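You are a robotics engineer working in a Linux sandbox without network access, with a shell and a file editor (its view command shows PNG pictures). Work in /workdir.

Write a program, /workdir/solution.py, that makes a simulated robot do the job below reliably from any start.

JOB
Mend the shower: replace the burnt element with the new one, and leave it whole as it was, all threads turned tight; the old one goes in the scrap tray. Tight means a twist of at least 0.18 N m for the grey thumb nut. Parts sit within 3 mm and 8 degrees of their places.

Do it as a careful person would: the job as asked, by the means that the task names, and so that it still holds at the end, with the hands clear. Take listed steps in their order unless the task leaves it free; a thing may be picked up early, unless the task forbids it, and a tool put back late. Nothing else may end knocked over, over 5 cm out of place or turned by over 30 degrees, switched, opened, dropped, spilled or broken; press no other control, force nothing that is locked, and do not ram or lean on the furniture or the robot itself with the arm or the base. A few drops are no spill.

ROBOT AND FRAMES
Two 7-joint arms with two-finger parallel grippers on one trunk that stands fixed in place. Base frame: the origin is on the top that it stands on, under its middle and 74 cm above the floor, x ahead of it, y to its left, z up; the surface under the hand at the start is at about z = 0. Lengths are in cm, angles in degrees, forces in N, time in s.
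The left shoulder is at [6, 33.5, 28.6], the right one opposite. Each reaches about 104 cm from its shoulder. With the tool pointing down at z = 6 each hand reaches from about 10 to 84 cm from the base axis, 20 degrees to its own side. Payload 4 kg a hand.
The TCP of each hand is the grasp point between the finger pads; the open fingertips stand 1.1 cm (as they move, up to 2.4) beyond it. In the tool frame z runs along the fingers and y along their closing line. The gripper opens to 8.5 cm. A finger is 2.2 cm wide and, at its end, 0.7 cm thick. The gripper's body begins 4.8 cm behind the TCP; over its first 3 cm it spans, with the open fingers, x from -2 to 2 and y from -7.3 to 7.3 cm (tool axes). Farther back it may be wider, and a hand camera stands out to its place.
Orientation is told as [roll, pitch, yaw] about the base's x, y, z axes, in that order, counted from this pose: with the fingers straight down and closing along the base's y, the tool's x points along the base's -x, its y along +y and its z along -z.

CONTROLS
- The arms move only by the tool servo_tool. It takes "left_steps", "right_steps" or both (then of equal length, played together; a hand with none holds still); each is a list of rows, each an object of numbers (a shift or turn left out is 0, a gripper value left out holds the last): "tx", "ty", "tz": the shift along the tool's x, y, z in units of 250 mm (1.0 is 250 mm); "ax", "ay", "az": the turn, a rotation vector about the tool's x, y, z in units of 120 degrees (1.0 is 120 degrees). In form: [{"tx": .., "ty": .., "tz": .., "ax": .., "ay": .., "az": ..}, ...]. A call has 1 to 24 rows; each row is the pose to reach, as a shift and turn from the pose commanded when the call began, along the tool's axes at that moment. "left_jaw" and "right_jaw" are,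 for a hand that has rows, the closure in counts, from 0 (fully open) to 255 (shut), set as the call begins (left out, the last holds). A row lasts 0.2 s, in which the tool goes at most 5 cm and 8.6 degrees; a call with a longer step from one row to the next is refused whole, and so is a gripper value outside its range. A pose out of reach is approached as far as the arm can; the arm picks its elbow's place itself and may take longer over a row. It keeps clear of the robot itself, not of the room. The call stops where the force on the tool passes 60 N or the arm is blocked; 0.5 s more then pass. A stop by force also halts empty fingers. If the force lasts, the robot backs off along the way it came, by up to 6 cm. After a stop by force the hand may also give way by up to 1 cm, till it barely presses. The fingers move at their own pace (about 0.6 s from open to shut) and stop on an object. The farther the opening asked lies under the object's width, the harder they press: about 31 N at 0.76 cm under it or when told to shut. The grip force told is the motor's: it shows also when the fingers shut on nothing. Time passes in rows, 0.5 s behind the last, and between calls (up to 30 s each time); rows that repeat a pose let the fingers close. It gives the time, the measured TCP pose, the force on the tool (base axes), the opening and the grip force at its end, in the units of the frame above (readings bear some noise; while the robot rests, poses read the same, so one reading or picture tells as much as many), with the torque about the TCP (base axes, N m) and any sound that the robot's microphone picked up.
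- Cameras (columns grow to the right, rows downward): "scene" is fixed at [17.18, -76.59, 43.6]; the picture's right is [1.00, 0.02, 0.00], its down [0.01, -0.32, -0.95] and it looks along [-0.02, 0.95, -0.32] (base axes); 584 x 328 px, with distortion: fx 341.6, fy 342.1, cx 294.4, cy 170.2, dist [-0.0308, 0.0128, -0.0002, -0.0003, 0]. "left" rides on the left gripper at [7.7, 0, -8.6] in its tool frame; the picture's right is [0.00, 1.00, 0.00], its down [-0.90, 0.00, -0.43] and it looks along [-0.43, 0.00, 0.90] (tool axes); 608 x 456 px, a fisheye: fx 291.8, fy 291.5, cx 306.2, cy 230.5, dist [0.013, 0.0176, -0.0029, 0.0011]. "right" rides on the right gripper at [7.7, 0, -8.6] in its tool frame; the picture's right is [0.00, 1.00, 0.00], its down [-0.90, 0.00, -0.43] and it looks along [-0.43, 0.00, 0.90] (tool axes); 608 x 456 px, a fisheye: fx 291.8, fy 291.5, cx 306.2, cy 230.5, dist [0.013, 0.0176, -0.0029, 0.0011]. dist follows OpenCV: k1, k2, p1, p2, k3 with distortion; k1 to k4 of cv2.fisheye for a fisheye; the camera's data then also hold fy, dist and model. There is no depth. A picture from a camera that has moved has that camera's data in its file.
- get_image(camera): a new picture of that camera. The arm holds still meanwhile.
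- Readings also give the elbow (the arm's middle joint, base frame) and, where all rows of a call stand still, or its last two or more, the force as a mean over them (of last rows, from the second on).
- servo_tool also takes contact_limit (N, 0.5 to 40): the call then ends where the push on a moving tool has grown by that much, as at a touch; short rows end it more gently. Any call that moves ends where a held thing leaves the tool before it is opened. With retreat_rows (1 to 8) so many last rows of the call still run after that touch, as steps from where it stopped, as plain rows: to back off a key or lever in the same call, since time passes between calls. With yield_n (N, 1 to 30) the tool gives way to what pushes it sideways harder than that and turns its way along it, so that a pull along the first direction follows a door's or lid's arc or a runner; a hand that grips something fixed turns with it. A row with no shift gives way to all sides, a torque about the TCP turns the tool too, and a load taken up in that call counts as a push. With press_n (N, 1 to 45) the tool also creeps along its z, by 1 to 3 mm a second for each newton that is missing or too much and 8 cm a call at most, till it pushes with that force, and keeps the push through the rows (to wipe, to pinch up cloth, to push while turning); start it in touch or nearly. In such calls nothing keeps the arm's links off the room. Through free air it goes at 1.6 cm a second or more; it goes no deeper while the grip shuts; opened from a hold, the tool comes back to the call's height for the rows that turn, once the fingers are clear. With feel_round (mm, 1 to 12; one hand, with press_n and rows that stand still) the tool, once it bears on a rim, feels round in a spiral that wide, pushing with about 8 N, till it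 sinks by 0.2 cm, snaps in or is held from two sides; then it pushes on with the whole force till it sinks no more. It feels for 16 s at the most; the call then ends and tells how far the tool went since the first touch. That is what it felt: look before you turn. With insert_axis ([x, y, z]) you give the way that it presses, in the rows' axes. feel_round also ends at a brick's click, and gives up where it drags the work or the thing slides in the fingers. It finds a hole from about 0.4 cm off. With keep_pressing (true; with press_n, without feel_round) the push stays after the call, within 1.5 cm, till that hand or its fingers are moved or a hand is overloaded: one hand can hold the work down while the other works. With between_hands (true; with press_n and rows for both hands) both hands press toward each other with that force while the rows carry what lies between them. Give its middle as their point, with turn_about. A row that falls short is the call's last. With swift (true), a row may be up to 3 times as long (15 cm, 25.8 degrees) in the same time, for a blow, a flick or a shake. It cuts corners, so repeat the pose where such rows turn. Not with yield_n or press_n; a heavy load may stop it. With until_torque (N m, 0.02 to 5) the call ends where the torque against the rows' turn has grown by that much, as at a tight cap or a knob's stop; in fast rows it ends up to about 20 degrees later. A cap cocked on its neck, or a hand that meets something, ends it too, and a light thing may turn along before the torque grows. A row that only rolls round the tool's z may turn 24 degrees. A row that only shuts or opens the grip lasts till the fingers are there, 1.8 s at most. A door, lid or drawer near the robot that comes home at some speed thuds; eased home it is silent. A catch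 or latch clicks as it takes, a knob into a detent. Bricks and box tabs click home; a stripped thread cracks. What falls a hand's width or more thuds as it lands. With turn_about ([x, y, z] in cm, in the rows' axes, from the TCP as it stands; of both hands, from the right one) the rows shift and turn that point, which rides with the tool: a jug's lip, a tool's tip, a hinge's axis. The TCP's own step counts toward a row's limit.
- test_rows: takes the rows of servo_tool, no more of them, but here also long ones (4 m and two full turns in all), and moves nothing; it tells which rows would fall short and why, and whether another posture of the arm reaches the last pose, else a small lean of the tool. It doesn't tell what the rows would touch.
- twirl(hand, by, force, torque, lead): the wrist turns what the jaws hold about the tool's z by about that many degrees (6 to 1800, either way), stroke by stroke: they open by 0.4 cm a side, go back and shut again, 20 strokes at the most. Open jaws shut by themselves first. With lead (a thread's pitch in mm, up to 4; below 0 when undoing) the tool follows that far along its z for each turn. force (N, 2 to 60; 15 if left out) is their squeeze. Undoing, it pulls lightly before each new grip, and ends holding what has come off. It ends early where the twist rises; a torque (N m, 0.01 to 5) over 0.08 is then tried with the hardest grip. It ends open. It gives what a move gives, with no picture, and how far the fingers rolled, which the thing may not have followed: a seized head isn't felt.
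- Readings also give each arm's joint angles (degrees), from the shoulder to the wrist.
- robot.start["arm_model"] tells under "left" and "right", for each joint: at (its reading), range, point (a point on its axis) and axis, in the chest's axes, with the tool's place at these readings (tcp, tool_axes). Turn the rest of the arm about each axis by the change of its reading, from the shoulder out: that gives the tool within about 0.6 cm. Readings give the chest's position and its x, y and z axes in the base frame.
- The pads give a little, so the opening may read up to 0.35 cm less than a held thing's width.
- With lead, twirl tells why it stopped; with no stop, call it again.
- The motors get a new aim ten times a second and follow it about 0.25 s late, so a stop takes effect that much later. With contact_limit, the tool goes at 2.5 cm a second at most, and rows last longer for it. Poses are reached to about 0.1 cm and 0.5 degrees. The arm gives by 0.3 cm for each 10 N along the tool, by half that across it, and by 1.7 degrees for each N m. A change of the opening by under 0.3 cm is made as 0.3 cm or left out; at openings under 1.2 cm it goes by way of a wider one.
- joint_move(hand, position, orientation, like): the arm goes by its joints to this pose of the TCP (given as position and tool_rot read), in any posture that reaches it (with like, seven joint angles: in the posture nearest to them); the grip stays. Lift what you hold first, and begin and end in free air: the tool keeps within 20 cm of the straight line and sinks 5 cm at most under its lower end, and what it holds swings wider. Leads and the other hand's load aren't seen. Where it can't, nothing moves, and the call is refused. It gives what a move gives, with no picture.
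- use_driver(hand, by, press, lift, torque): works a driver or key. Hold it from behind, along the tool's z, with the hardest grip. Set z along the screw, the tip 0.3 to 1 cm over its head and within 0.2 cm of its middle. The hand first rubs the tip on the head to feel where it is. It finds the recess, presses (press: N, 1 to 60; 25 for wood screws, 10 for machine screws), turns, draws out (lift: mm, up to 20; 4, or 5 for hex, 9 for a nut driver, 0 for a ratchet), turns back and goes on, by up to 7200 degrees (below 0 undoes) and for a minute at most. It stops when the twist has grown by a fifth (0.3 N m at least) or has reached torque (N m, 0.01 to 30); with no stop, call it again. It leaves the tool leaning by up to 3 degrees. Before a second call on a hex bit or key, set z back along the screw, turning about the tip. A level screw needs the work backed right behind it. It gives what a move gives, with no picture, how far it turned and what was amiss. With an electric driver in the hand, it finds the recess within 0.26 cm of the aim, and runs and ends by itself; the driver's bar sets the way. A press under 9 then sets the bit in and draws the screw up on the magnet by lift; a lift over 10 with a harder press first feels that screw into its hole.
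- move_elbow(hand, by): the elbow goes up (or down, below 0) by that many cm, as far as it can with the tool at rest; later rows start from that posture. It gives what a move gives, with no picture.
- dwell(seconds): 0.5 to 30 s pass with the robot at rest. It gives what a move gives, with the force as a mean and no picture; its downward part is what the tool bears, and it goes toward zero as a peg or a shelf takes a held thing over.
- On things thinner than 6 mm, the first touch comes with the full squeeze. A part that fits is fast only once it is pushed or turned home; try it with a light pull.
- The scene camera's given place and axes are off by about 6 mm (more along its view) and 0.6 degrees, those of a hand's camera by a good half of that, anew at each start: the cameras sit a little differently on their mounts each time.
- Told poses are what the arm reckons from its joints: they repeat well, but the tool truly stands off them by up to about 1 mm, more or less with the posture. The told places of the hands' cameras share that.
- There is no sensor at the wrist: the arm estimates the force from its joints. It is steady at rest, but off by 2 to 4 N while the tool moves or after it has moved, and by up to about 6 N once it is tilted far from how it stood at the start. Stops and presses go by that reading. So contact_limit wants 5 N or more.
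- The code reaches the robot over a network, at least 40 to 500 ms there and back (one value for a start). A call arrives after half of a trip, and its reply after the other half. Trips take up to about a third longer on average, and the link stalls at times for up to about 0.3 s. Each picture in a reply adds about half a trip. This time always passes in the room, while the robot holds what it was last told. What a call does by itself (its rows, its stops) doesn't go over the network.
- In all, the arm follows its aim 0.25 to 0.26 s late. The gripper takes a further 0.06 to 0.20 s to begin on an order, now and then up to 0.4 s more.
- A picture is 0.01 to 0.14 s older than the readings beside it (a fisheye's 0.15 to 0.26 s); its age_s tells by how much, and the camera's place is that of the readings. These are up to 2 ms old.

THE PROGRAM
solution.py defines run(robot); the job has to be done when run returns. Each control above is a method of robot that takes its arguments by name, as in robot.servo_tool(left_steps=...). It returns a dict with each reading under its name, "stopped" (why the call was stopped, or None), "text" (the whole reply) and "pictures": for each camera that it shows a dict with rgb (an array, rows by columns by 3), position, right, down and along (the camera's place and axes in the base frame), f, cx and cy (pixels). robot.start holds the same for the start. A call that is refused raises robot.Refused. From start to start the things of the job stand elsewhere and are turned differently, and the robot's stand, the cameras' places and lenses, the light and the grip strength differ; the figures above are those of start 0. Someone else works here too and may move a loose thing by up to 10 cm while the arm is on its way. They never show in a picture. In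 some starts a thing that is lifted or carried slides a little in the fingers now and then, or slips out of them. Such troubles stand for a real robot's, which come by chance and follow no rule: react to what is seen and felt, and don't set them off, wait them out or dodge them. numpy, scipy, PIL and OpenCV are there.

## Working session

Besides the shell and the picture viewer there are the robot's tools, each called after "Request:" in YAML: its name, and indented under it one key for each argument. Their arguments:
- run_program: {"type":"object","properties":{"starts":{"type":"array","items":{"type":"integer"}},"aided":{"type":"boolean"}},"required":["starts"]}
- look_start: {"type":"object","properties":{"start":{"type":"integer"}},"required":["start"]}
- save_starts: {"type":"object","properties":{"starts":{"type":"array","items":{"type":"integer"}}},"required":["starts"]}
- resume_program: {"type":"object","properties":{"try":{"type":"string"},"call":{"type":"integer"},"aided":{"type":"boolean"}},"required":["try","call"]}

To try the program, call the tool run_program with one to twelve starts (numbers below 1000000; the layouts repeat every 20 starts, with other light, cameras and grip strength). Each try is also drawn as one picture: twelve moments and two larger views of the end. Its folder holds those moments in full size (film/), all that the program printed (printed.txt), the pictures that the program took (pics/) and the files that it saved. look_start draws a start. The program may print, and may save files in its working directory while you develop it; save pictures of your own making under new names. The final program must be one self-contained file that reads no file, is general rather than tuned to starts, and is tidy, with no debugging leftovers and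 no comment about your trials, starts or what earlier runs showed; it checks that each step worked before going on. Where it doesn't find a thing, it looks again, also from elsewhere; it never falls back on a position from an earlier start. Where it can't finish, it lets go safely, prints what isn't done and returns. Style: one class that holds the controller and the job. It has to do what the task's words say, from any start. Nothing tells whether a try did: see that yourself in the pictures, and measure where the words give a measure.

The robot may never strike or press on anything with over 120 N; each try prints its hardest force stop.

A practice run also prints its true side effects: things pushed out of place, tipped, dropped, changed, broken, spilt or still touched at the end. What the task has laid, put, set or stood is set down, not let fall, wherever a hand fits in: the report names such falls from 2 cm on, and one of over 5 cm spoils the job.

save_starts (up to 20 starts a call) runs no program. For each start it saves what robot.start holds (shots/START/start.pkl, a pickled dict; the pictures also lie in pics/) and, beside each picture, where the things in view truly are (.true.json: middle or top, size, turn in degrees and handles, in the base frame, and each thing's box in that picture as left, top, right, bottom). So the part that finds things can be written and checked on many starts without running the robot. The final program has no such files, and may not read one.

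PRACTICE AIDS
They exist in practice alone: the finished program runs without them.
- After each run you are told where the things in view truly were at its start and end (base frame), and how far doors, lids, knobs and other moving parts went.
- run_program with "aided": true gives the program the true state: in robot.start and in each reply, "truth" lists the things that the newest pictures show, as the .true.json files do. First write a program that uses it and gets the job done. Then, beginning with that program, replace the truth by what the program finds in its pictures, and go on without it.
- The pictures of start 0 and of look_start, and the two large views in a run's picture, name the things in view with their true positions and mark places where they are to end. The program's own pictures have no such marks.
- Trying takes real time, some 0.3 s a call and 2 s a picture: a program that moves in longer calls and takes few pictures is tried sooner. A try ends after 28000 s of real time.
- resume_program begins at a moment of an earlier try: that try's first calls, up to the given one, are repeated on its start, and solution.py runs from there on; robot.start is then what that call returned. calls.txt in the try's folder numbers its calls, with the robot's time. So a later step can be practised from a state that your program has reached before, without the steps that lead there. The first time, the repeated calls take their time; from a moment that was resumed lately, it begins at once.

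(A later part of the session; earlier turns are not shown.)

```bash
cd /workdir && ls && ls dev && wc -l dev/main.py && sed -n 1,360p dev/main.py
```

```text
dev
pics
runs
shots
solution.py
start0
base.py
build.sh
cal16.pkl
cal16t.pkl
calib0.py
calib1.py
cam.py
data.py
ev.sh
harness.py
inj1.py
kin.py
lastpics.py
layouts.py
main.py
mk.sh
mkcal.py
mont.py
off.py
show.sh
tr.py
v1.py
1025 dev/main.py
"""Mend the shower: take it apart, swap the burnt element for the new one and close it again.

The right arm does the work and looks through its own camera. Lengths are in cm, angles in degrees.
"""
from collections import namedtuple
from functools import partial

import cv2
import numpy as np
from scipy.ndimage import binary_opening, distance_transform_edt, map_coordinates
from scipy.optimize import least_squares
from scipy.spatial.transform import Rotation

Pose = namedtuple('Pose', 'p R')
View = namedtuple('View', 'tool rgb clear')  # clear: the pixels that the hand and its load don't cover
Load = namedtuple('Load', 'part hold lean')  # hold: the part's pose in the tool frame
Block = namedtuple('Block', 'x y yaw half_u half_v radius bottom top')  # an upright box with rounded corners

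# Every part is round, with its origin in the middle of its foot. colour, face: its colour as a whole and on top;
# profile: (radius, height) from foot to top; circles: radii of the edges on top; width: where it is gripped;
# grip: the TCP's height above its foot; seat, touch: its foot's height when fitted, and when it misses the rod.
Part = namedtuple('Part', 'name colour face profile circles width grip seat touch')
NUT = Part('thumb nut', 'grey', 'plain', ((1.7, 0), (1.7, 1.5), (1.4, 1.9)), (1.415,), 3.3, 2.6, 15.6, 16.8)
ROSE = Part('rose', 'plain', 'white', ((6.3, 0), (6.0, 4.9), (1.6, 6.3)), (0.38, 1.55), 3.15, 7.45, 9.3, 12.1)
RING = Part('sealing ring', 'red', 'red', ((2.0, 0), (2.0, 1.0)), (1.12, 2.0), 4.0, 2.5, 12.8, 13.6)
CHAMBER = Part('chamber', 'blue', 'blue', ((2.7, 0), (2.7, 5.4), (1.2, 6.2)), (0.38, 0.88), 5.35, 5.2, 7.4, 11.6)
OLD = Part('burnt element', 'dark', 'dark', ((1.9, 0), (1.9, 4.4)), (0.5, 1.92), 3.75, 4.8, 7.8, 16.8)
NEW = OLD._replace(name='new element', colour='plain', face='white')

SHOWER = ((4.5, 0), (6.3, 3.5), (6.0, 9.2))  # profile of the closed shower, from SHOWER_FOOT up
SHOWER_FOOT, ROSE_FACE, ROD_TIP, OVER_ROD, PITCH_MM = 5.0, 14.2, 16.8, 23.5, 1.25
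JET_RINGS = np.array([2.277, 3.143, 4.008, 4.874])  # the rose's jets lie on these circles
BOARD, TRAY, TRAY_FLOOR = (15.0, 17.0, 1.5), (13.0, 10.0, 3.0), 0.4
UNKNOWN_HEIGHT = 30.0  # taken for whatever else stands on the table

UPPER_ARM, FOREARM, HAND = 42.08, 31.43, 30.95
MAST = [Block(0, 0, 0, 0, 0, 5.0, 0, 8), Block(-1.5, 0, 0, 8.8, 2.9, 0, 7.5, 10.6), Block(-3, 0, 0, 2, 0, 2.2, 0, 60)]
PLAY = 1.8  # the open fingers stand this much wider than a part
TIP_BACK, TIP_OVER = -30, 60  # a part gripped at the one lean and set down at the other makes a quarter turn
STATIONS = (((24, -2, 0), (32, -30, 180), (28, 18, 210)), ((42, 4, 200), (42, -24, 150), (22, 30, 260)))  # x, y, yaw

UP = np.array([0.0, 0.0, 1.0])
DOWN = np.diag([-1.0, 1.0, -1.0])


def turn(axes, degrees):
    return Rotation.from_euler(axes, degrees, degrees=True).as_matrix()


def pointing(yaw, lean=0.0):
    """Axes of a tool that points down; a positive lean raises its camera."""
    return turn('yz', [lean, yaw]) @ DOWN


def compose(a, b):
    return Pose(a.p + a.R @ b.p, a.R @ b.R)


def inverse(pose):
    return Pose(-pose.R.T @ pose.p, pose.R.T)


def shifted(pose, by):
    return Pose(pose.p + by, pose.R)


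def drawn_back(pose, distance):
    return shifted(pose, -distance * pose.R[:, 2])


def standing(xy, z=0.0, yaw=0.0):
    return Pose(np.array([xy[0], xy[1], z], float), turn('z', yaw))


def placed(pose, points):
    return pose.p + points @ pose.R.T


def wrap(degrees, period=360.0):
    return (degrees + period / 2) % period - period / 2


def yaw_of(R):
    return np.degrees(np.arctan2(-R[0, 1], R[1, 1]))


def bearing(vector):
    return np.degrees(np.arctan2(vector[1], vector[0]))


def ramp(values, zero, one):
    return np.clip((values - zero) / (one - zero), 0, 1)


def circle(count):
    angles = np.arange(count) * 2 * np.pi / count
    return np.stack([np.cos(angles), np.sin(angles), np.zeros(count)], 1)


def grid(xs, ys):
    return np.stack(np.meshgrid(xs, ys, indexing='ij'), -1).reshape(-1, 2)


def patch(half, step):
    ticks = np.arange(-half, half + step / 2, step)
    return grid(ticks, ticks)


def lathe(profile):
    return np.concatenate([radius * circle(16) + z * UP for radius, z in profile])


def cuboid(size):
    return np.array([(x, y, z) for x in (-0.5, 0.5) for y in (-0.5, 0.5) for z in (0, 1)]) * size


def height(part):
    return part.profile[-1][1]


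def middle(part, pose):
    return pose.p + height(part) / 2 * pose.R[:, 2]


def upright(pose):
    return pose.R[2, 2] > 0.7


def tip_reach(gap):
    """How far the fingertips stand beyond the TCP at this opening."""
    return np.sqrt(5.75 ** 2 - (gap / 2 - 0.55) ** 2) - 3.3


def fingertips(gap):
    return np.array([(x, y * gap / 2, tip_reach(gap)) for x in (1.1, -1.1) for y in (-1, 1)])


def hand_balls(gap):
    """Centres and radii of balls that cover the hand and its camera, in the tool frame."""
    side = [(gap / 2 + 0.3, tip_reach(gap) - 0.9, 1.0), (gap / 2 + 0.7, -0.8, 1.3), (gap / 2 + 1.4, -3.2, 1.7),
            (5.2, -6.4, 2.1), (2.5, -6.6, 2.1)]
    body = [(0, -11.5, 4.0), (7.9, -9.8, 2.6), (-3.5, -11, 2.3), (0, -16, 4.6), (4.5, -17, 4.0), (0, -23, 4.8), (0, -31, 6.0)]
    balls = np.array([(0, s * y, z, r) for y, z, r in side for s in (-1, 1)] + [(x, 0, z, r) for x, z, r in body])
    return balls[:, :3], balls[:, 3]


def beside(points, blocks):
    """Level distance of each point from each block, negative within its outline."""
    x, y, yaw, half_u, half_v, radius = np.array(blocks, float).T[:6]
    along = (points[:, :1] - x + 1j * (points[:, 1:2] - y)) * np.exp(-1j * np.radians(yaw))
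    return box_distance(abs(along.real) - half_u, abs(along.imag) - half_v) - radius


def box_distance(a, b):
    return np.hypot(np.maximum(a, 0), np.maximum(b, 0)) + np.minimum(np.maximum(a, b), 0)


def read(image, pixels):
    """Values of a float image at these pixels; 0.5 outside it."""
    lookup = pixels.reshape(len(pixels), -1, 2).astype(np.float32)
    values = cv2.remap(image, lookup, None, cv2.INTER_LINEAR, borderValue=(0.5, 0.5, 0.5))
    return values.reshape(*pixels.shape[:-1], *image.shape[2:])


def dark_dots(rgb):
    """Pixel positions of small round dark spots on a light ground."""
    grey = rgb.mean(2)
    depth = cv2.GaussianBlur(grey, (0, 0), 3.0) - cv2.GaussianBlur(grey, (0, 0), 1.2)
    peaks = (depth == cv2.dilate(depth, np.ones((5, 5), np.uint8))) & (depth > 4) & (cv2.blur(grey, (9, 9)) > 80)
    v, u = np.array(np.nonzero(peaks[1:-1, 1:-1])) + 1
    uu = 2 * depth[v, u] - depth[v, u + 1] - depth[v, u - 1] + 1e-6
    vv = 2 * depth[v, u] - depth[v + 1, u] - depth[v - 1, u] + 1e-6
    uv = (depth[v + 1, u + 1] + depth[v - 1, u - 1] - depth[v + 1, u - 1] - depth[v - 1, u + 1]) / 4
    dots = np.stack([u + (depth[v, u + 1] - depth[v, u - 1]) / (2 * uu), v + (depth[v + 1, u] - depth[v - 1, u]) / (2 * vv)], 1)
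    return dots[uu * vv - uv ** 2 > 0.2 * (uu + vv) ** 2]


class ShowerRepair:
    """The controller and the job.

    A step raises InterruptedError when its part has left the fingers, and RuntimeError when it can't go on.
    """

    def __init__(self, robot):
        self.robot = robot
        self.state = robot.start
        chest = np.array(robot.start['chest position'])
        self.shoulders = {hand: chest + [*robot.start['arm_model'][hand]['point'][0][:2], 0] for hand in ('left', 'right')}
        camera = robot.start['pictures']['right']
        self.focal, self.centre = np.array([camera['f'], camera['fy']]), np.array([camera['cx'], camera['cy']])
        self.distortion = [*camera['dist'][::-1], 1.0]
        axes = Rotation.from_matrix(np.array([camera['right'], camera['down'], camera['along']]).T).as_matrix()
        self.mount = compose(inverse(self.tool()), Pose(np.array(camera['position']), axes))
        self.rod = self.board = self.tray = self.contacts = None
        self.open_table = None  # for each cell of the table, its distance from anything unknown
        self.stack = [OLD, CHAMBER, RING, ROSE, NUT]  # what is on the rod
        self.places = {}  # poses of the loose parts
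        self.unsure = {NEW}  # loose parts that have to be looked over before they are gripped
        self.dropped = {}  # where parts left the fingers
        self.spoilt = []  # spots at which a part could not be set down
        self.load = None
        self.sounds = ''

    # The arm

    def call(self, control, **arguments):
        self.state = getattr(self.robot, control)(**arguments)
        self.sounds += str(self.state.get('heard', ''))
        stopped = self.state['stopped'] or ''
        if self.load and ('left the tool' in stopped or not self.grips(self.load.part)):
            raise InterruptedError
        return stopped

    def grips(self, part):
        return abs(self.state['right_finger_gap'] - part.width) < 0.7

    def jaws(self, gap):
        self.call('servo_tool', right_steps=[{}], right_jaw=int(np.clip(round(255 * (1 - gap / 8.5)), 0, 255)))

    def release(self, play=PLAY):
        part, self.load = self.load.part, None
        self.jaws(part.width + play)

    def tool(self):
        return Pose(np.array(self.state['right_position']), turn('xyz', self.state['right_tool_rot']) @ DOWN)

    def posture(self, pose, hand='right'):
        """Joint angles that reach a pose with the elbow up."""
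        side = 1 if hand == 'right' else -1
        wrist = pose.p - HAND * pose.R[:, 2] - self.shoulders[hand]
        elbow = np.arccos(np.clip((wrist @ wrist - UPPER_ARM ** 2 - FOREARM ** 2) / (2 * UPPER_ARM * FOREARM), -1, 1))
        lift = np.arctan2(np.hypot(*wrist[:2]), wrist[2]) - np.arctan2(FOREARM * np.sin(elbow), UPPER_ARM + FOREARM * np.cos(elbow))
        swing, lift, elbow = bearing(wrist), np.degrees(lift), np.degrees(elbow)
        rest = turn('yz', [lift + elbow, swing]).T @ pose.R @ turn('z', 180)
        twist, bend, roll = Rotation.from_matrix(rest).as_euler('ZYZ', degrees=True)
        return np.array([side * swing, lift, 0.0, elbow, -side * twist, bend, -side * roll])

    def reaches(self, pose):
        elbow, twist, bend, roll = self.posture(pose)[3:]
        return 18 < elbow < 141 and abs(twist) < 80 and 15 < bend < 114 and abs(roll) < 150

    def rolled(self, point, roll=0.0, lean=0.0):
        """The tool at a point, with its last joint turned about this far from the middle of its range."""
        return Pose(np.array(point, float), pointing(bearing(self.shoulders['right'] - point) + roll, lean))

    def above(self, pose, z):
        """The pose at height z, drawn in toward the shoulder as far as the arm needs."""
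        pose = shifted(pose, (z - pose.p[2]) * UP)
        inward = (self.shoulders['right'] - pose.p) * [1, 1, 0]
        for _ in range(30):
            if self.posture(pose)[3] < 22:
                pose = shifted(pose, inward / np.linalg.norm(inward))
        return pose

    def path(self, start, goal, step=3.5):
        """Poses along a straight line, turning the way that the wrist has room for."""
        first, last = self.posture(start), self.posture(goal)
        roll = self.state['right_joint angles'][6]
        expected = last[0] - first[0] + last[6] - roll - wrap(first[6] - roll)
        spin = expected + wrap(yaw_of(goal.R) - yaw_of(start.R) - expected)
        lean = Rotation.from_matrix(start.R.T @ turn('z', -spin) @ goal.R).as_rotvec()
        rows = max(np.linalg.norm(goal.p - start.p) / step, (abs(spin) + np.degrees(np.linalg.norm(lean))) / 7.5, 1)
        paces = np.ones(int(np.ceil(rows)))
        if step > 1:
            paces = np.r_[0.5, paces[1:], 0.5]
        return [Pose(start.p + share * (goal.p - start.p),
                     turn('z', share * spin) @ start.R @ Rotation.from_rotvec(share * lean).as_matrix())
                for share in np.cumsum(paces) / paces.sum()]

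    def follow(self, poses, **options):
        """Servo through poses; tells whether the tool was stopped on the way."""
        for chunk in np.array_split(np.arange(len(poses)), -(-len(poses) // 22)):
            rows = []
            for index in chunk:
                step = compose(inverse(self.tool()), poses[index])
                values = [*step.p / 25, *Rotation.from_matrix(step.R).as_rotvec(degrees=True) / 120]
                rows.append(dict(zip(('tx', 'ty', 'tz', 'ax', 'ay', 'az'), map(float, values))))
            if self.call('servo_tool', right_steps=rows, **options):
                return True
            if np.linalg.norm(self.tool().p - poses[chunk[-1]].p) > 1.0:
                break
        return False

    def move(self, goal, step=3.5):
        for attempt in range(4):
            if attempt > 1:
                self.call('move_elbow', hand='right', by=25)
            if self.follow(self.path(self.tool(), goal, step)):
                raise RuntimeError('the arm was stopped: ' + self.state['stopped'])
            miss = compose(inverse(self.tool()), goal)
            if np.linalg.norm(miss.p) < 0.6 and Rotation.from_matrix(miss.R).magnitude() < 0.05:
                return
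        raise RuntimeError('the arm does not reach a pose that it needs')

    def settle(self, goal):
        for _ in range(4):
            self.move(goal, step=1.5)
            if np.linalg.norm((self.tool().p - goal.p)[:2]) < 0.04:
                return

    def lower(self, depth, force, step=0.3):
        """Go down by depth at most; tells whether the tool met something with this force."""
        return self.follow(self.path(self.tool(), shifted(self.tool(), -depth * UP), step), contact_limit=force)

    def rise(self, z):
        if self.tool().p[2] < z - 0.3:
            self.move(self.above(self.tool(), z))

    def swing(self, hand, goal):
        self.call('joint_move', hand=hand, position=goal.p.tolist(), like=self.posture(goal, hand).tolist(),
                  orientation=Rotation.from_matrix(goal.R @ DOWN).as_euler('xyz', degrees=True).tolist())

    # The room

    def supports(self):
        """Level surfaces above the table on which a part can lie."""
        blocks = [Block(*self.board.p[:2], yaw_of(self.board.R), BOARD[0] / 2, BOARD[1] / 2, 0, 0, BOARD[2]),
                  Block(*self.tray.p[:2], yaw_of(self.tray.R), TRAY[0] / 2, TRAY[1] / 2, 0, 0, TRAY_FLOOR)]
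        return blocks + [Block(*self.rod, 0, 0, 0, 6.3, 0, ROSE_FACE if ROSE in self.stack else ROSE.seat)]

    def ground(self, spots):
        blocks = self.supports()
        return ((beside(spots, blocks) < 0) * [block.top for block in blocks]).max(1)

    def obstacles(self, but=None):
        blocks = MAST + self.supports() + [Block(*shoulder[:2], 0, 0, 0, 6.0, 0, 45) for shoulder in self.shoulders.values()]
        blocks += [Block(*self.rod, 0, 0, 0, 0.8, 0, ROD_TIP), Block(*self.rod, yaw_of(self.board.R), 9, 1.2, 0, 0, 8)]
        blocks += [Block(*self.rod, 0, 0, 0, min(part.width / 2, 2.7), 0, part.seat + height(part)) for part in self.stack]
        for u, v in ((1, 0), (-1, 0), (0, 1), (0, -1)):
            wall = placed(self.tray, np.array([u, v, 0]) * TRAY / 2)
            blocks.append(Block(*wall[:2], yaw_of(self.tray.R), abs(v) * TRAY[0] / 2, abs(u) * TRAY[1] / 2, 0.15, 0, TRAY[2]))
        for part, pose in self.places.items():
            if part is not but:
                centre, points = middle(part, pose), placed(pose, lathe(part.profile))
                blocks.append(Block(*centre[:2], 0, 0, 0, np.hypot(*(points - centre).T[:2]).max(), 0, points[:, 2].max()))
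        return np.array(blocks, float)

    def beside_unknown(self, points):
        return map_coordinates(self.open_table, (points[:, :2] + [0, 70]).T, order=1, mode='nearest')

    def distance(self, points, blocks):
        """Distance of each point from the nearest block or unknown thing."""
        z = points[:, 2:]
        known = box_distance(beside(points, blocks), np.maximum(z - blocks[:, 7], blocks[:, 6] - z)).min(1)
        return np.minimum(known, box_distance(self.beside_unknown(points), z[:, 0] - UNKNOWN_HEIGHT))

    def clearance(self, poses, gap, blocks):
        centres, radii = hand_balls(gap)
        return min((self.distance(placed(pose, centres), blocks) - radii).min() for pose in poses)

    def choose(self, options, gap, but=None):
        """Of options (cost, pose, ...), the best by its cost and by the room that the hand has on its way in."""
        blocks, best, least = self.obstacles(but), None, np.inf
        for option in sorted(options, key=lambda option: option[0]):
            way = [drawn_back(option[1], distance) for distance in (0, 4, 8, 12)]
            if option[0] < least and all(map(self.reaches, way)):
                room = self.clearance(way, gap, blocks)
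                cost = option[0] + abs(self.posture(way[0])[6]) / 200 + max(3 - room, 0) + 2 * max(1 - room, 0)
                if cost < least:
                    best, least = option, cost
```

```bash
cd /workdir && sed -n 360,720p dev/main.py
```

```text
                    best, least = option, cost
        if best is None:
            raise RuntimeError('a place is out of reach')
        return best

    def travel(self, goal):
        """Go to a pose by way of the lowest height at which hand and load pass everything."""
        start, blocks, gap = self.tool(), self.obstacles(), self.state['right_finger_gap']
        wanted = min(2.0, self.clearance([self.above(pose, 40) for pose in (start, goal)], gap, blocks))
        for z in np.arange(min(start.p[2], goal.p[2]), 40):
            way = [self.above(pose, max(z, pose.p[2])) for pose in (start, goal)]
            poses = way[:1] + self.path(*way, step=2.0)
            room = self.clearance(poses, gap, blocks[blocks[:, 7] < 40])
            if self.load:
                shape = placed(self.load.hold, lathe(self.load.part.profile))
                room = min(room, self.distance(np.concatenate([placed(pose, shape) for pose in poses]), blocks).min())
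            if room >= wanted:
                break
        self.rise(z)
        if z > goal.p[2] + 0.3:
            self.move(way[1])
        self.move(goal)

    # The camera

    def look(self):
        self.call('dwell', seconds=0.5)
        rgb = self.robot.get_image(camera='right')['pictures']['right']['rgb'].astype(np.float32)
        view = View(self.tool(), rgb, np.zeros(rgb.shape[:2], bool))
        tips = self.project(view, placed(view.tool, fingertips(self.state['right_finger_gap'])))
        v, u = np.indices(view.clear.shape)
        between_fingers = (u > tips[2, 0] + 3) & (u < tips[3, 0] - 3) & (v < self.centre[1] + 0.5 * self.focal[1])
        in_lens = np.hypot(u - self.centre[0], v - self.centre[1]) < 1.14 * self.focal[0]
        clear = in_lens & (between_fingers | (v < tips[0, 1] - 4))
        if self.load:
            clear &= ~self.covered(view, placed(self.held(), lathe(self.load.part.profile)))
        return view._replace(clear=clear)

    def project(self, view, points):
        camera = compose(view.tool, self.mount)
        seen = (points - camera.p) @ camera.R
        off_axis = np.hypot(seen[..., 0], seen[..., 1]) + 1e-9
        angle = np.arctan2(off_axis, seen[..., 2])
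        return seen[..., :2] * (angle * np.polyval(self.distortion, angle ** 2) / off_axis)[..., None] * self.focal + self.centre

    def on_level(self, camera, pixels, z):
        """Where the rays through these pixels meet the level z."""
        flat = (pixels - self.centre) / self.focal
        bent, angles = np.hypot(*flat.T) + 1e-9, np.linspace(0, 1.5, 300)
        angle = np.interp(bent, angles * np.polyval(self.distortion, angles ** 2), angles)
        rays = np.column_stack([flat * (np.sin(angle) / bent)[:, None], np.cos(angle)]) @ camera.R.T
        return camera.p[:2] + rays[:, :2] * (z - camera.p[2]) / rays[:, 2:]

    def covered(self, view, body):
        """The pixels that a convex body covers."""
        outline = cv2.convexHull(self.project(view, body).astype(np.int32))
        return cv2.fillConvexPoly(np.zeros(view.clear.shape, np.uint8), outline, 1) > 0

    def colour_map(self, view, colour):
        """How well each pixel fits a colour, from 0 to 1, judged against the green table; 0.5 where it is hidden."""
        light = np.log(cv2.GaussianBlur(view.rgb, (0, 0), 0.8) + 8)
        tint = light[..., ::2] - light[..., 1:2]
        green = view.clear & (tint.mean(2) < -0.1) & (tint.max(2) < 0.02)
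        usual = np.median(tint[green], 0)
        red, blue = np.moveaxis((tint - usual) / -usual.mean() - 1, 2, 0)  # -1 on the table, 0 on anything white
        bright = light[..., 1] - np.median(light[..., 1][green])
        table = ramp(np.maximum(red, blue), -0.15, -0.45)
        wood = ramp(np.minimum(red, -blue - 0.6), 0.2, 0.5)
        if self.board:
            wood *= self.covered(view, placed(self.board, cuboid(np.add(BOARD, [2, 2, 0]))))
        plain = (1 - table) * (1 - wood)
        vivid = np.maximum(ramp(blue - red, 1.5, 2.5), ramp(red, 2.5, 3.5))
        maps = {'table': table, 'wood': wood + plain / 2, 'plain': plain, 'red': ramp(red, 2.5, 3.5), 'blue': vivid,
                'white': (1 - vivid) * ramp(bright, -0.1, 0.15), 'dark': (1 - table) * ramp(bright, -0.1, -0.4),
                'grey': plain * ramp(bright, 0.35, 0.1) * ramp(np.hypot(red, blue), 2.0, 1.2)}
        return np.where(view.clear, maps[colour], 0.5).astype(np.float32)

    def outline_score(self, view, colours, bodies, margin):
        """For each convex body, how much better the colour fits just inside its outline than just outside."""
        ways = circle(24)[:, :2]
        corners = self.project(view, bodies)
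        centres = corners.mean(1, keepdims=True)
        extent = ((corners - centres) @ ways.T).max(1)
        reach = (extent[:, None] / np.maximum(ways @ ways.T, 1e-3)).min(2)
        rings = np.array([0.65, 1 - margin, 1 + margin, 1.25])
        values = read(colours, centres[:, None] + (rings[:, None] * reach[:, None])[..., None] * ways)
        return values.mean(2) @ [0.5, 0.5, -0.5, -0.5]

    def search(self, views, colour, shape, spots, level, axes=(np.eye(3),)):
        """The score and pose of a shape that rests at one of the spots, turned as one of the axes, or nearly so.

        level gives the height of the ground at spots. The two views that show the shape best count.
        """
        maps = [self.colour_map(view, colour) for view in views]
        size = np.ptp(shape[:, 0])
        for margin, step, angle in ((0.15, size / 12, 5.0), (0.08, size / 40, 2.0), (0.05, 0, 0)):
            found = []
            for R in axes:
                body = shape @ R.T
                origins = np.column_stack([spots, level(spots)]) - [*body.mean(0)[:2], body[:, 2].min()]
                scores = [self.outline_score(view, colours, origins[:, None] + body, margin) for view, colours in zip(views, maps)]
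                scores = np.sort(scores, 0)[-2:].mean(0)
                found.append((scores.max(), spots[scores.argmax()], Pose(origins[scores.argmax()], R)))
            score, spot, pose = max(found, key=lambda entry: entry[0])
            spots = spot + step * patch(3, 1)
            axes = [turn('z', k * angle) @ pose.R for k in (range(-2, 3) if len(axes) > 1 else [0])]
        return score, pose

    def free_spots(self, part, centre=None, reach=None):
        """Spots at which a part could be lying: on the whole table, or within reach of a centre."""
        step = part.profile[0][0] / 2
        spots = grid(np.arange(-6, 68, step), np.arange(-62, 62, step)) if centre is None else centre[:2] + patch(reach, step)
        points = np.column_stack([spots, self.ground(spots) + 1])
        blocks = self.obstacles(part)
        taken = (beside(points, blocks) < 0.3) & (blocks[:, 6] < points[:, 2:]) & (blocks[:, 7] > points[:, 2:])
        return spots[~taken.any(1)]

    def on_face(self, view, part, pose, points):
        """Colours at points that are given from the middle of a part's top face."""
        return read(np.sqrt(view.rgb), self.project(view, placed(pose, points + height(part) * UP)))

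    def face_scores(self, view, part, pose, shifts, width):
        """For each shift of a part, how sharply the edges of its top face show where they should."""
        edges = np.array([[(radius + side * width) * circle(48) for radius in part.circles] for side in (-1, 1)])
        colours = self.on_face(view, part, pose, (shifts @ pose.R)[:, None, None, None] + edges)
        return np.sqrt(np.linalg.norm(colours[:, 0] - colours[:, 1], axis=-1)).mean((1, 2))

    def fit_face(self, view, part, pose, plane=np.eye(3)[:2], reach=0.7):
        """The score and pose of a part, shifted within a plane to where its top face is seen."""
        for half, step, width in ((reach, 0.07, 0.08), (0.08, 0.016, 0.05)):
            shifts = patch(half, step) @ plane
            scores = self.face_scores(view, part, pose, shifts, width)
            pose = shifted(pose, shifts[scores.argmax()])
        return scores.max(), pose

    def shows_hole(self, view, part, pose):
        inner, outer = self.on_face(view, part, pose, np.array([0.17 * circle(12), 0.68 * circle(12)])).mean(2)
        return np.percentile(inner, 70) < 0.8 * np.percentile(outer, 20)

    def tabs(self, view, pose):
        """The pose of an element, turned to point at one of the three brass tabs on its top; None if they don't show."""
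        red, _, blue = self.on_face(view, NEW, pose, np.array([radius * circle(360) for radius in (1.15, 1.3, 1.45)])).T
        yellow = (red - blue).mean(1) / 25
        sides = [np.roll(yellow, way * 8) - np.roll(yellow, way * 17) for way in (-1, 1)]
        scores = np.sqrt(np.maximum(sides, 0)).mean(0).reshape(3, 120)
        yaw = scores.sum(0).argmax()
        return Pose(pose.p, pose.R @ turn('z', wrap(yaw, 120))) if np.median(scores[:, yaw]) > 0.15 else None

    def sight(self, view, part, pose):
        """The part's exact pose, if the view shows it close to this one."""
        if upright(pose):
            score, pose = self.fit_face(view, part, pose)
            return pose if score > 0.95 and (part is RING or self.shows_hole(view, part, pose) != (part is NUT)) else None
        centre = middle(part, pose)
        score, pose = self.search([view], part.colour, lathe(part.profile), centre[:2] + patch(0.6, 0.3), self.ground, [pose.R])
        return pose if score > 0.4 else None

    # Finding things

    def scan(self, stations):
        self.rise(38)
        views = []
        for x, y, yaw in stations:
            self.move(self.above(Pose(np.array([x, y, 0.0]), pointing(yaw)), 39))
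            views.append(self.look())
        return views

    def survey(self):
        self.swing('left', Pose(self.shoulders['left'] + [11, 29, 11], pointing(180)))
        self.rise(38)
        self.swing('right', Pose(np.array([*STATIONS[0][0][:2], 39.0]), pointing(STATIONS[0][0][2])))
        views = []
        for stations in STATIONS:
            views += self.scan(stations)
            close = self.find_shower(views)
            if close and self.find_loose_things(views + close):
                return self.map_table(views + close)
        raise RuntimeError('the shower, the tray or the new element is not to be seen')

    def find_shower(self, views):
        """Find the shower and look at it from all round; gives those views if they bear it out."""
        spots = grid(np.arange(8, 56, 1.5), np.arange(-40, 40, 1.5))
        score, shower = self.search(views, 'plain', lathe(SHOWER), spots, lambda at: np.full(len(at), SHOWER_FOOT))
        if score < 0.4:
            return None
        face, close = np.array([*shower.p[:2], ROSE_FACE]), []
        for roll, lean, *offset in ((120, 0, 5, 0, 13), (60, 0, 4, 5, 12), (0, 0, 7, 0, 13), (-60, 0, 4, -5, 12),
                                    (-120, 0, 3, 0, 9), (-60, -15, 2, 0, 11), (0, 12, 5, 0, 13), (0, 0, 0, 0, 7)):
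            pose = self.rolled(face, roll, lean)
            pose = shifted(pose, -pose.R @ offset)
            if not close:
                self.move(self.above(pose, 38))
            self.move(pose)
            close.append(self.look())
        return close if self.calibrate(close, face[:2]) else None

    def calibrate(self, views, guess):
        """Fit the camera's mount and the rod's place to the circles of jets on the rose."""
        sightings = []
        for view in views:
            pixels = dark_dots(view.rgb)
            points = self.on_level(compose(view.tool, self.mount), pixels, ROSE_FACE)
            near = np.linalg.norm(points - guess, axis=1) < 7
            misses = abs(np.linalg.norm(points[near] - guess - patch(2, 0.05)[:, None], axis=2)[..., None] - JET_RINGS)
            misses = misses[np.exp(-(misses.min(2) / 0.08) ** 2).sum(1).argmax()]
            jets = misses.min(1) < 0.17
            if jets.sum() > 30:
                sightings.append((view.tool, pixels[near][jets], JET_RINGS[misses.argmin(1)[jets]]))
        if len(sightings) < 5:
            return False

        def mount(x):
            return compose(self.mount, Pose(x[2:5], Rotation.from_rotvec(x[5:], degrees=True).as_matrix()))

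        def errors(x):
            return np.concatenate([np.linalg.norm(self.on_level(compose(tool, mount(x)), pixels, ROSE_FACE) - x[:2], axis=1) - radii
                                   for tool, pixels, radii in sightings] + [0.05 * x[2:]])

        fit = least_squares(errors, np.r_[guess, np.zeros(6)], loss='soft_l1', f_scale=0.04)
        if np.median(abs(fit.fun)) > 0.05:
            return False
        self.rod, self.mount = fit.x[:2], mount(fit.x)
        return True

    def find_loose_things(self, views):
        """Find the shower's board, the tray and the new element."""
        boards = [standing(self.rod, 0, yaw) for yaw in range(0, 180, 3)]
        bodies = np.array([placed(board, cuboid(BOARD)) for board in boards])
        self.board = boards[sum(self.outline_score(view, self.colour_map(view, 'wood'), bodies, 0.04) for view in views).argmax()]
        if not self.find_tray(views, grid(np.arange(0, 62, 2.0), np.arange(-56, 56, 2.0))):
            return False
        score, self.places[NEW] = self.search(views, NEW.colour, lathe(NEW.profile), self.free_spots(NEW), self.ground)
        return score > 0.45

    def find_tray(self, views, spots):
        spots = spots[np.linalg.norm(spots - self.rod, axis=1) > 12]
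        turns = [turn('z', yaw) for yaw in range(0, 180, 15)]
        score, tray = self.search(views, 'plain', cuboid(TRAY), spots, lambda at: np.zeros(len(at)), turns)
        if score > 0.5:
            self.tray = tray
        return score > 0.5

    def map_table(self, views):
        """Whatever no view shows as bare table, and no known thing explains, counts as a tall obstacle."""
        cells = np.column_stack([grid(np.arange(80.0), np.arange(-70.0, 70)), np.zeros(80 * 140)])
        bare = np.max([read(self.colour_map(view, 'table'), self.project(view, cells)) for view in views], 0) > 0.6
        known = beside(cells, self.obstacles()).min(1) < 2.5
        unknown = binary_opening((~bare & ~known & (cells[:, 0] > 8)).reshape(80, 140), np.ones((3, 3)))
        self.open_table = distance_transform_edt(~unknown) - distance_transform_edt(unknown) - 0.5

    def look_round(self, point):
        """Views of a point from three sides."""
        views = []
        for side in (-80, 0, 80):
            options = [((rise - 14) / 8 + abs(roll - side) / 20, self.rolled(point + rise * UP, roll))
                       for rise in (14, 19, 24, 30) for roll in range(side - 60, side + 61, 20)]
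            options += [(cost + 1, shifted(pose, -6 * pose.R[:, 0])) for cost, pose in options]
            options += [(cost + 2, self.rolled(pose.p, side, 20)) for cost, pose in options]
            self.travel(self.choose(options, self.state['right_finger_gap'])[1])
            views.append(self.look())
        return views

    def seek(self, part):
        """Find out where a loose part is and which way up: first round its last place, then all over the table."""
        last = self.places.pop(part)
        shape, centre = lathe(part.profile), middle(part, last)
        for stations in (None, *STATIONS):
            views = self.scan(stations) if stations else self.look_round(centre)
            spots = self.free_spots(part) if stations else self.free_spots(part, centre, 16)
            score, pose = self.search(views, part.colour, shape, spots, self.ground, [turn('z', yaw_of(last.R))])
            if score > 0.35:
                if stations or np.linalg.norm((pose.p - centre)[:2]) > 3:
                    views = self.look_round(middle(part, pose))
                pose = self.which_way_up(views, part, pose, last)
                if pose:
                    self.places[part] = pose
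                    self.unsure.discard(part)
                    return
        raise RuntimeError('the %s is nowhere to be seen' % part.name)

    def which_way_up(self, views, part, rough, last):
        """The pose of a part that stands, stands on its head or lies near the rough pose; None if none fits."""
        shape, spots = lathe(part.profile), rough.p[:2] + patch(2.0, 0.5)
        on_end, pose = self.search(views, part.colour, shape, spots, self.ground, [rough.R])
        on_side, lying = self.search(views, part.colour, shape, spots, self.ground,
                                     [turn('yz', [90, yaw]) for yaw in range(0, 360, 20)])
        faces = [(view, self.fit_face(view, part, pose, reach=1.0)[1]) for view in views]
        holed = [(view, face) for view, face in faces if self.shows_hole(view, part, face)]
        inverted = compose(pose, Pose(height(part) * UP, turn('x', 180)))
        if part is NUT and on_end > max(on_side - 0.05, 0.45):
            return inverted if sum(self.shows_hole(view, part, pose) for view in views) > 1 else pose
        if part is NEW and len(holed) > 1:
            return next(filter(None, (self.tabs(view, face) for view, face in holed)), inverted)
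        if part in (ROSE, CHAMBER, OLD) and len(holed) > 1:
            return holed[0][1]
        if part is RING and on_end > max(on_side, 0.45):
            return pose
        if part is ROSE or on_side < 0.45:
            return None
        if part is not CHAMBER and lying.R[:, 2] @ last.R[:, 2] < 0:  # both ends look alike from above
            return compose(lying, Pose(height(part) * UP, turn('y', 180)))
        return lying

    def look_at_rod(self):
        self.travel(self.rolled([*self.rod, OVER_ROD]))
        return self.look()

    def standing_proud(self, part):
        """How far a part on the rod stands above its seat; None if it isn't there."""
        view, lifts = self.look_at_rod(), np.arange(-0.4, 1.3, 0.04)
        scores = self.face_scores(view, part, standing(self.rod, part.seat), lifts[:, None] * UP, 0.09)
        near_half = circle(24)[circle(24) @ view.tool.R[:, 0] > 0]
        face = np.mean(part.circles) * near_half + [*self.rod, part.seat + height(part) + lifts[scores.argmax()]]
        there = scores.max() > 1.25 and read(self.colour_map(view, part.face), self.project(view, face)).mean() > 0.65
        return lifts[scores.argmax()] if there else None

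    def find_contacts(self):
        """See how the three contacts in the bare seat are turned."""
        seat = self.tabs(self.look_at_rod(), standing(self.rod, CHAMBER.seat - height(NEW)))
        if not seat:
            raise RuntimeError('the contacts are not to be seen')
        self.contacts = yaw_of(seat.R)

    # Handling

    def held(self):
        return compose(self.tool(), self.load.hold)

    def take_hold(self, part, pose, lean=0.0):
        self.load = Load(part, compose(inverse(self.tool()), pose), lean)

    def check_hold(self):
        """Look how the held part lies in the fingers: it may have slid along or across them, or turned."""
        view, pose, (part, _, lean) = self.look(), self.held(), self.load
        if upright(pose):
            _, y, z = self.tool().R.T
            along, across = (self.fit_face(view, part, pose, np.array([way, y]), 1.0) for way in (z, np.cross(y, UP)))
            score, pose = across if across[0] > along[0] + 0.12 else along
            if score > 0.95:
                self.take_hold(part, part is NEW and self.tabs(view, pose) or pose, lean)

    def grip_options(self, part, pose):
        """Ways to grip a loose part, as (cost, tool pose, lean); those that set it right cost least."""
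        floor = placed(pose, lathe(part.profile))[:, 2].min()
        axis = bearing(pose.R[:, 2])
        if upright(pose):
            ways = [(abs(lean) / 8 + (lean < 0) + 4 * (part is NUT and lean != 0), yaw, lean)
                    for yaw in range(0, 360, 15) for lean in (0, -6, 6, -12, 12, -20, 20, -28, 28)]
        else:
            yaws = (axis, axis + 180) if abs(pose.R[2, 2]) < 0.7 else range(0, 360, 15)
            ways = [(4 * (part is not OLD) + abs(lean) / 8, yaw, lean) for yaw in yaws for lean in (0, -12, 12, 24)]
            ways += [(0, yaw, TIP_BACK) for yaw in yaws if part is not OLD and (pointing(yaw) @ [1, 0, 0]) @ pose.R[:, 2] > -0.7]
        target = pose.p + (part.grip - 1.2) * UP if upright(pose) else middle(part, pose)
        options = []
        for cost, yaw, lean in ways:
            grip = drawn_back(Pose(target, pointing(yaw, lean)), 1.2 if upright(pose) else 0.4)
            too_low = floor + 0.25 - placed(grip, fingertips(part.width))[:, 2].min()
            options.append((cost, drawn_back(grip, max(too_low, 0) / np.cos(np.radians(lean))), lean))
        return options

    def pick(self, part):
```

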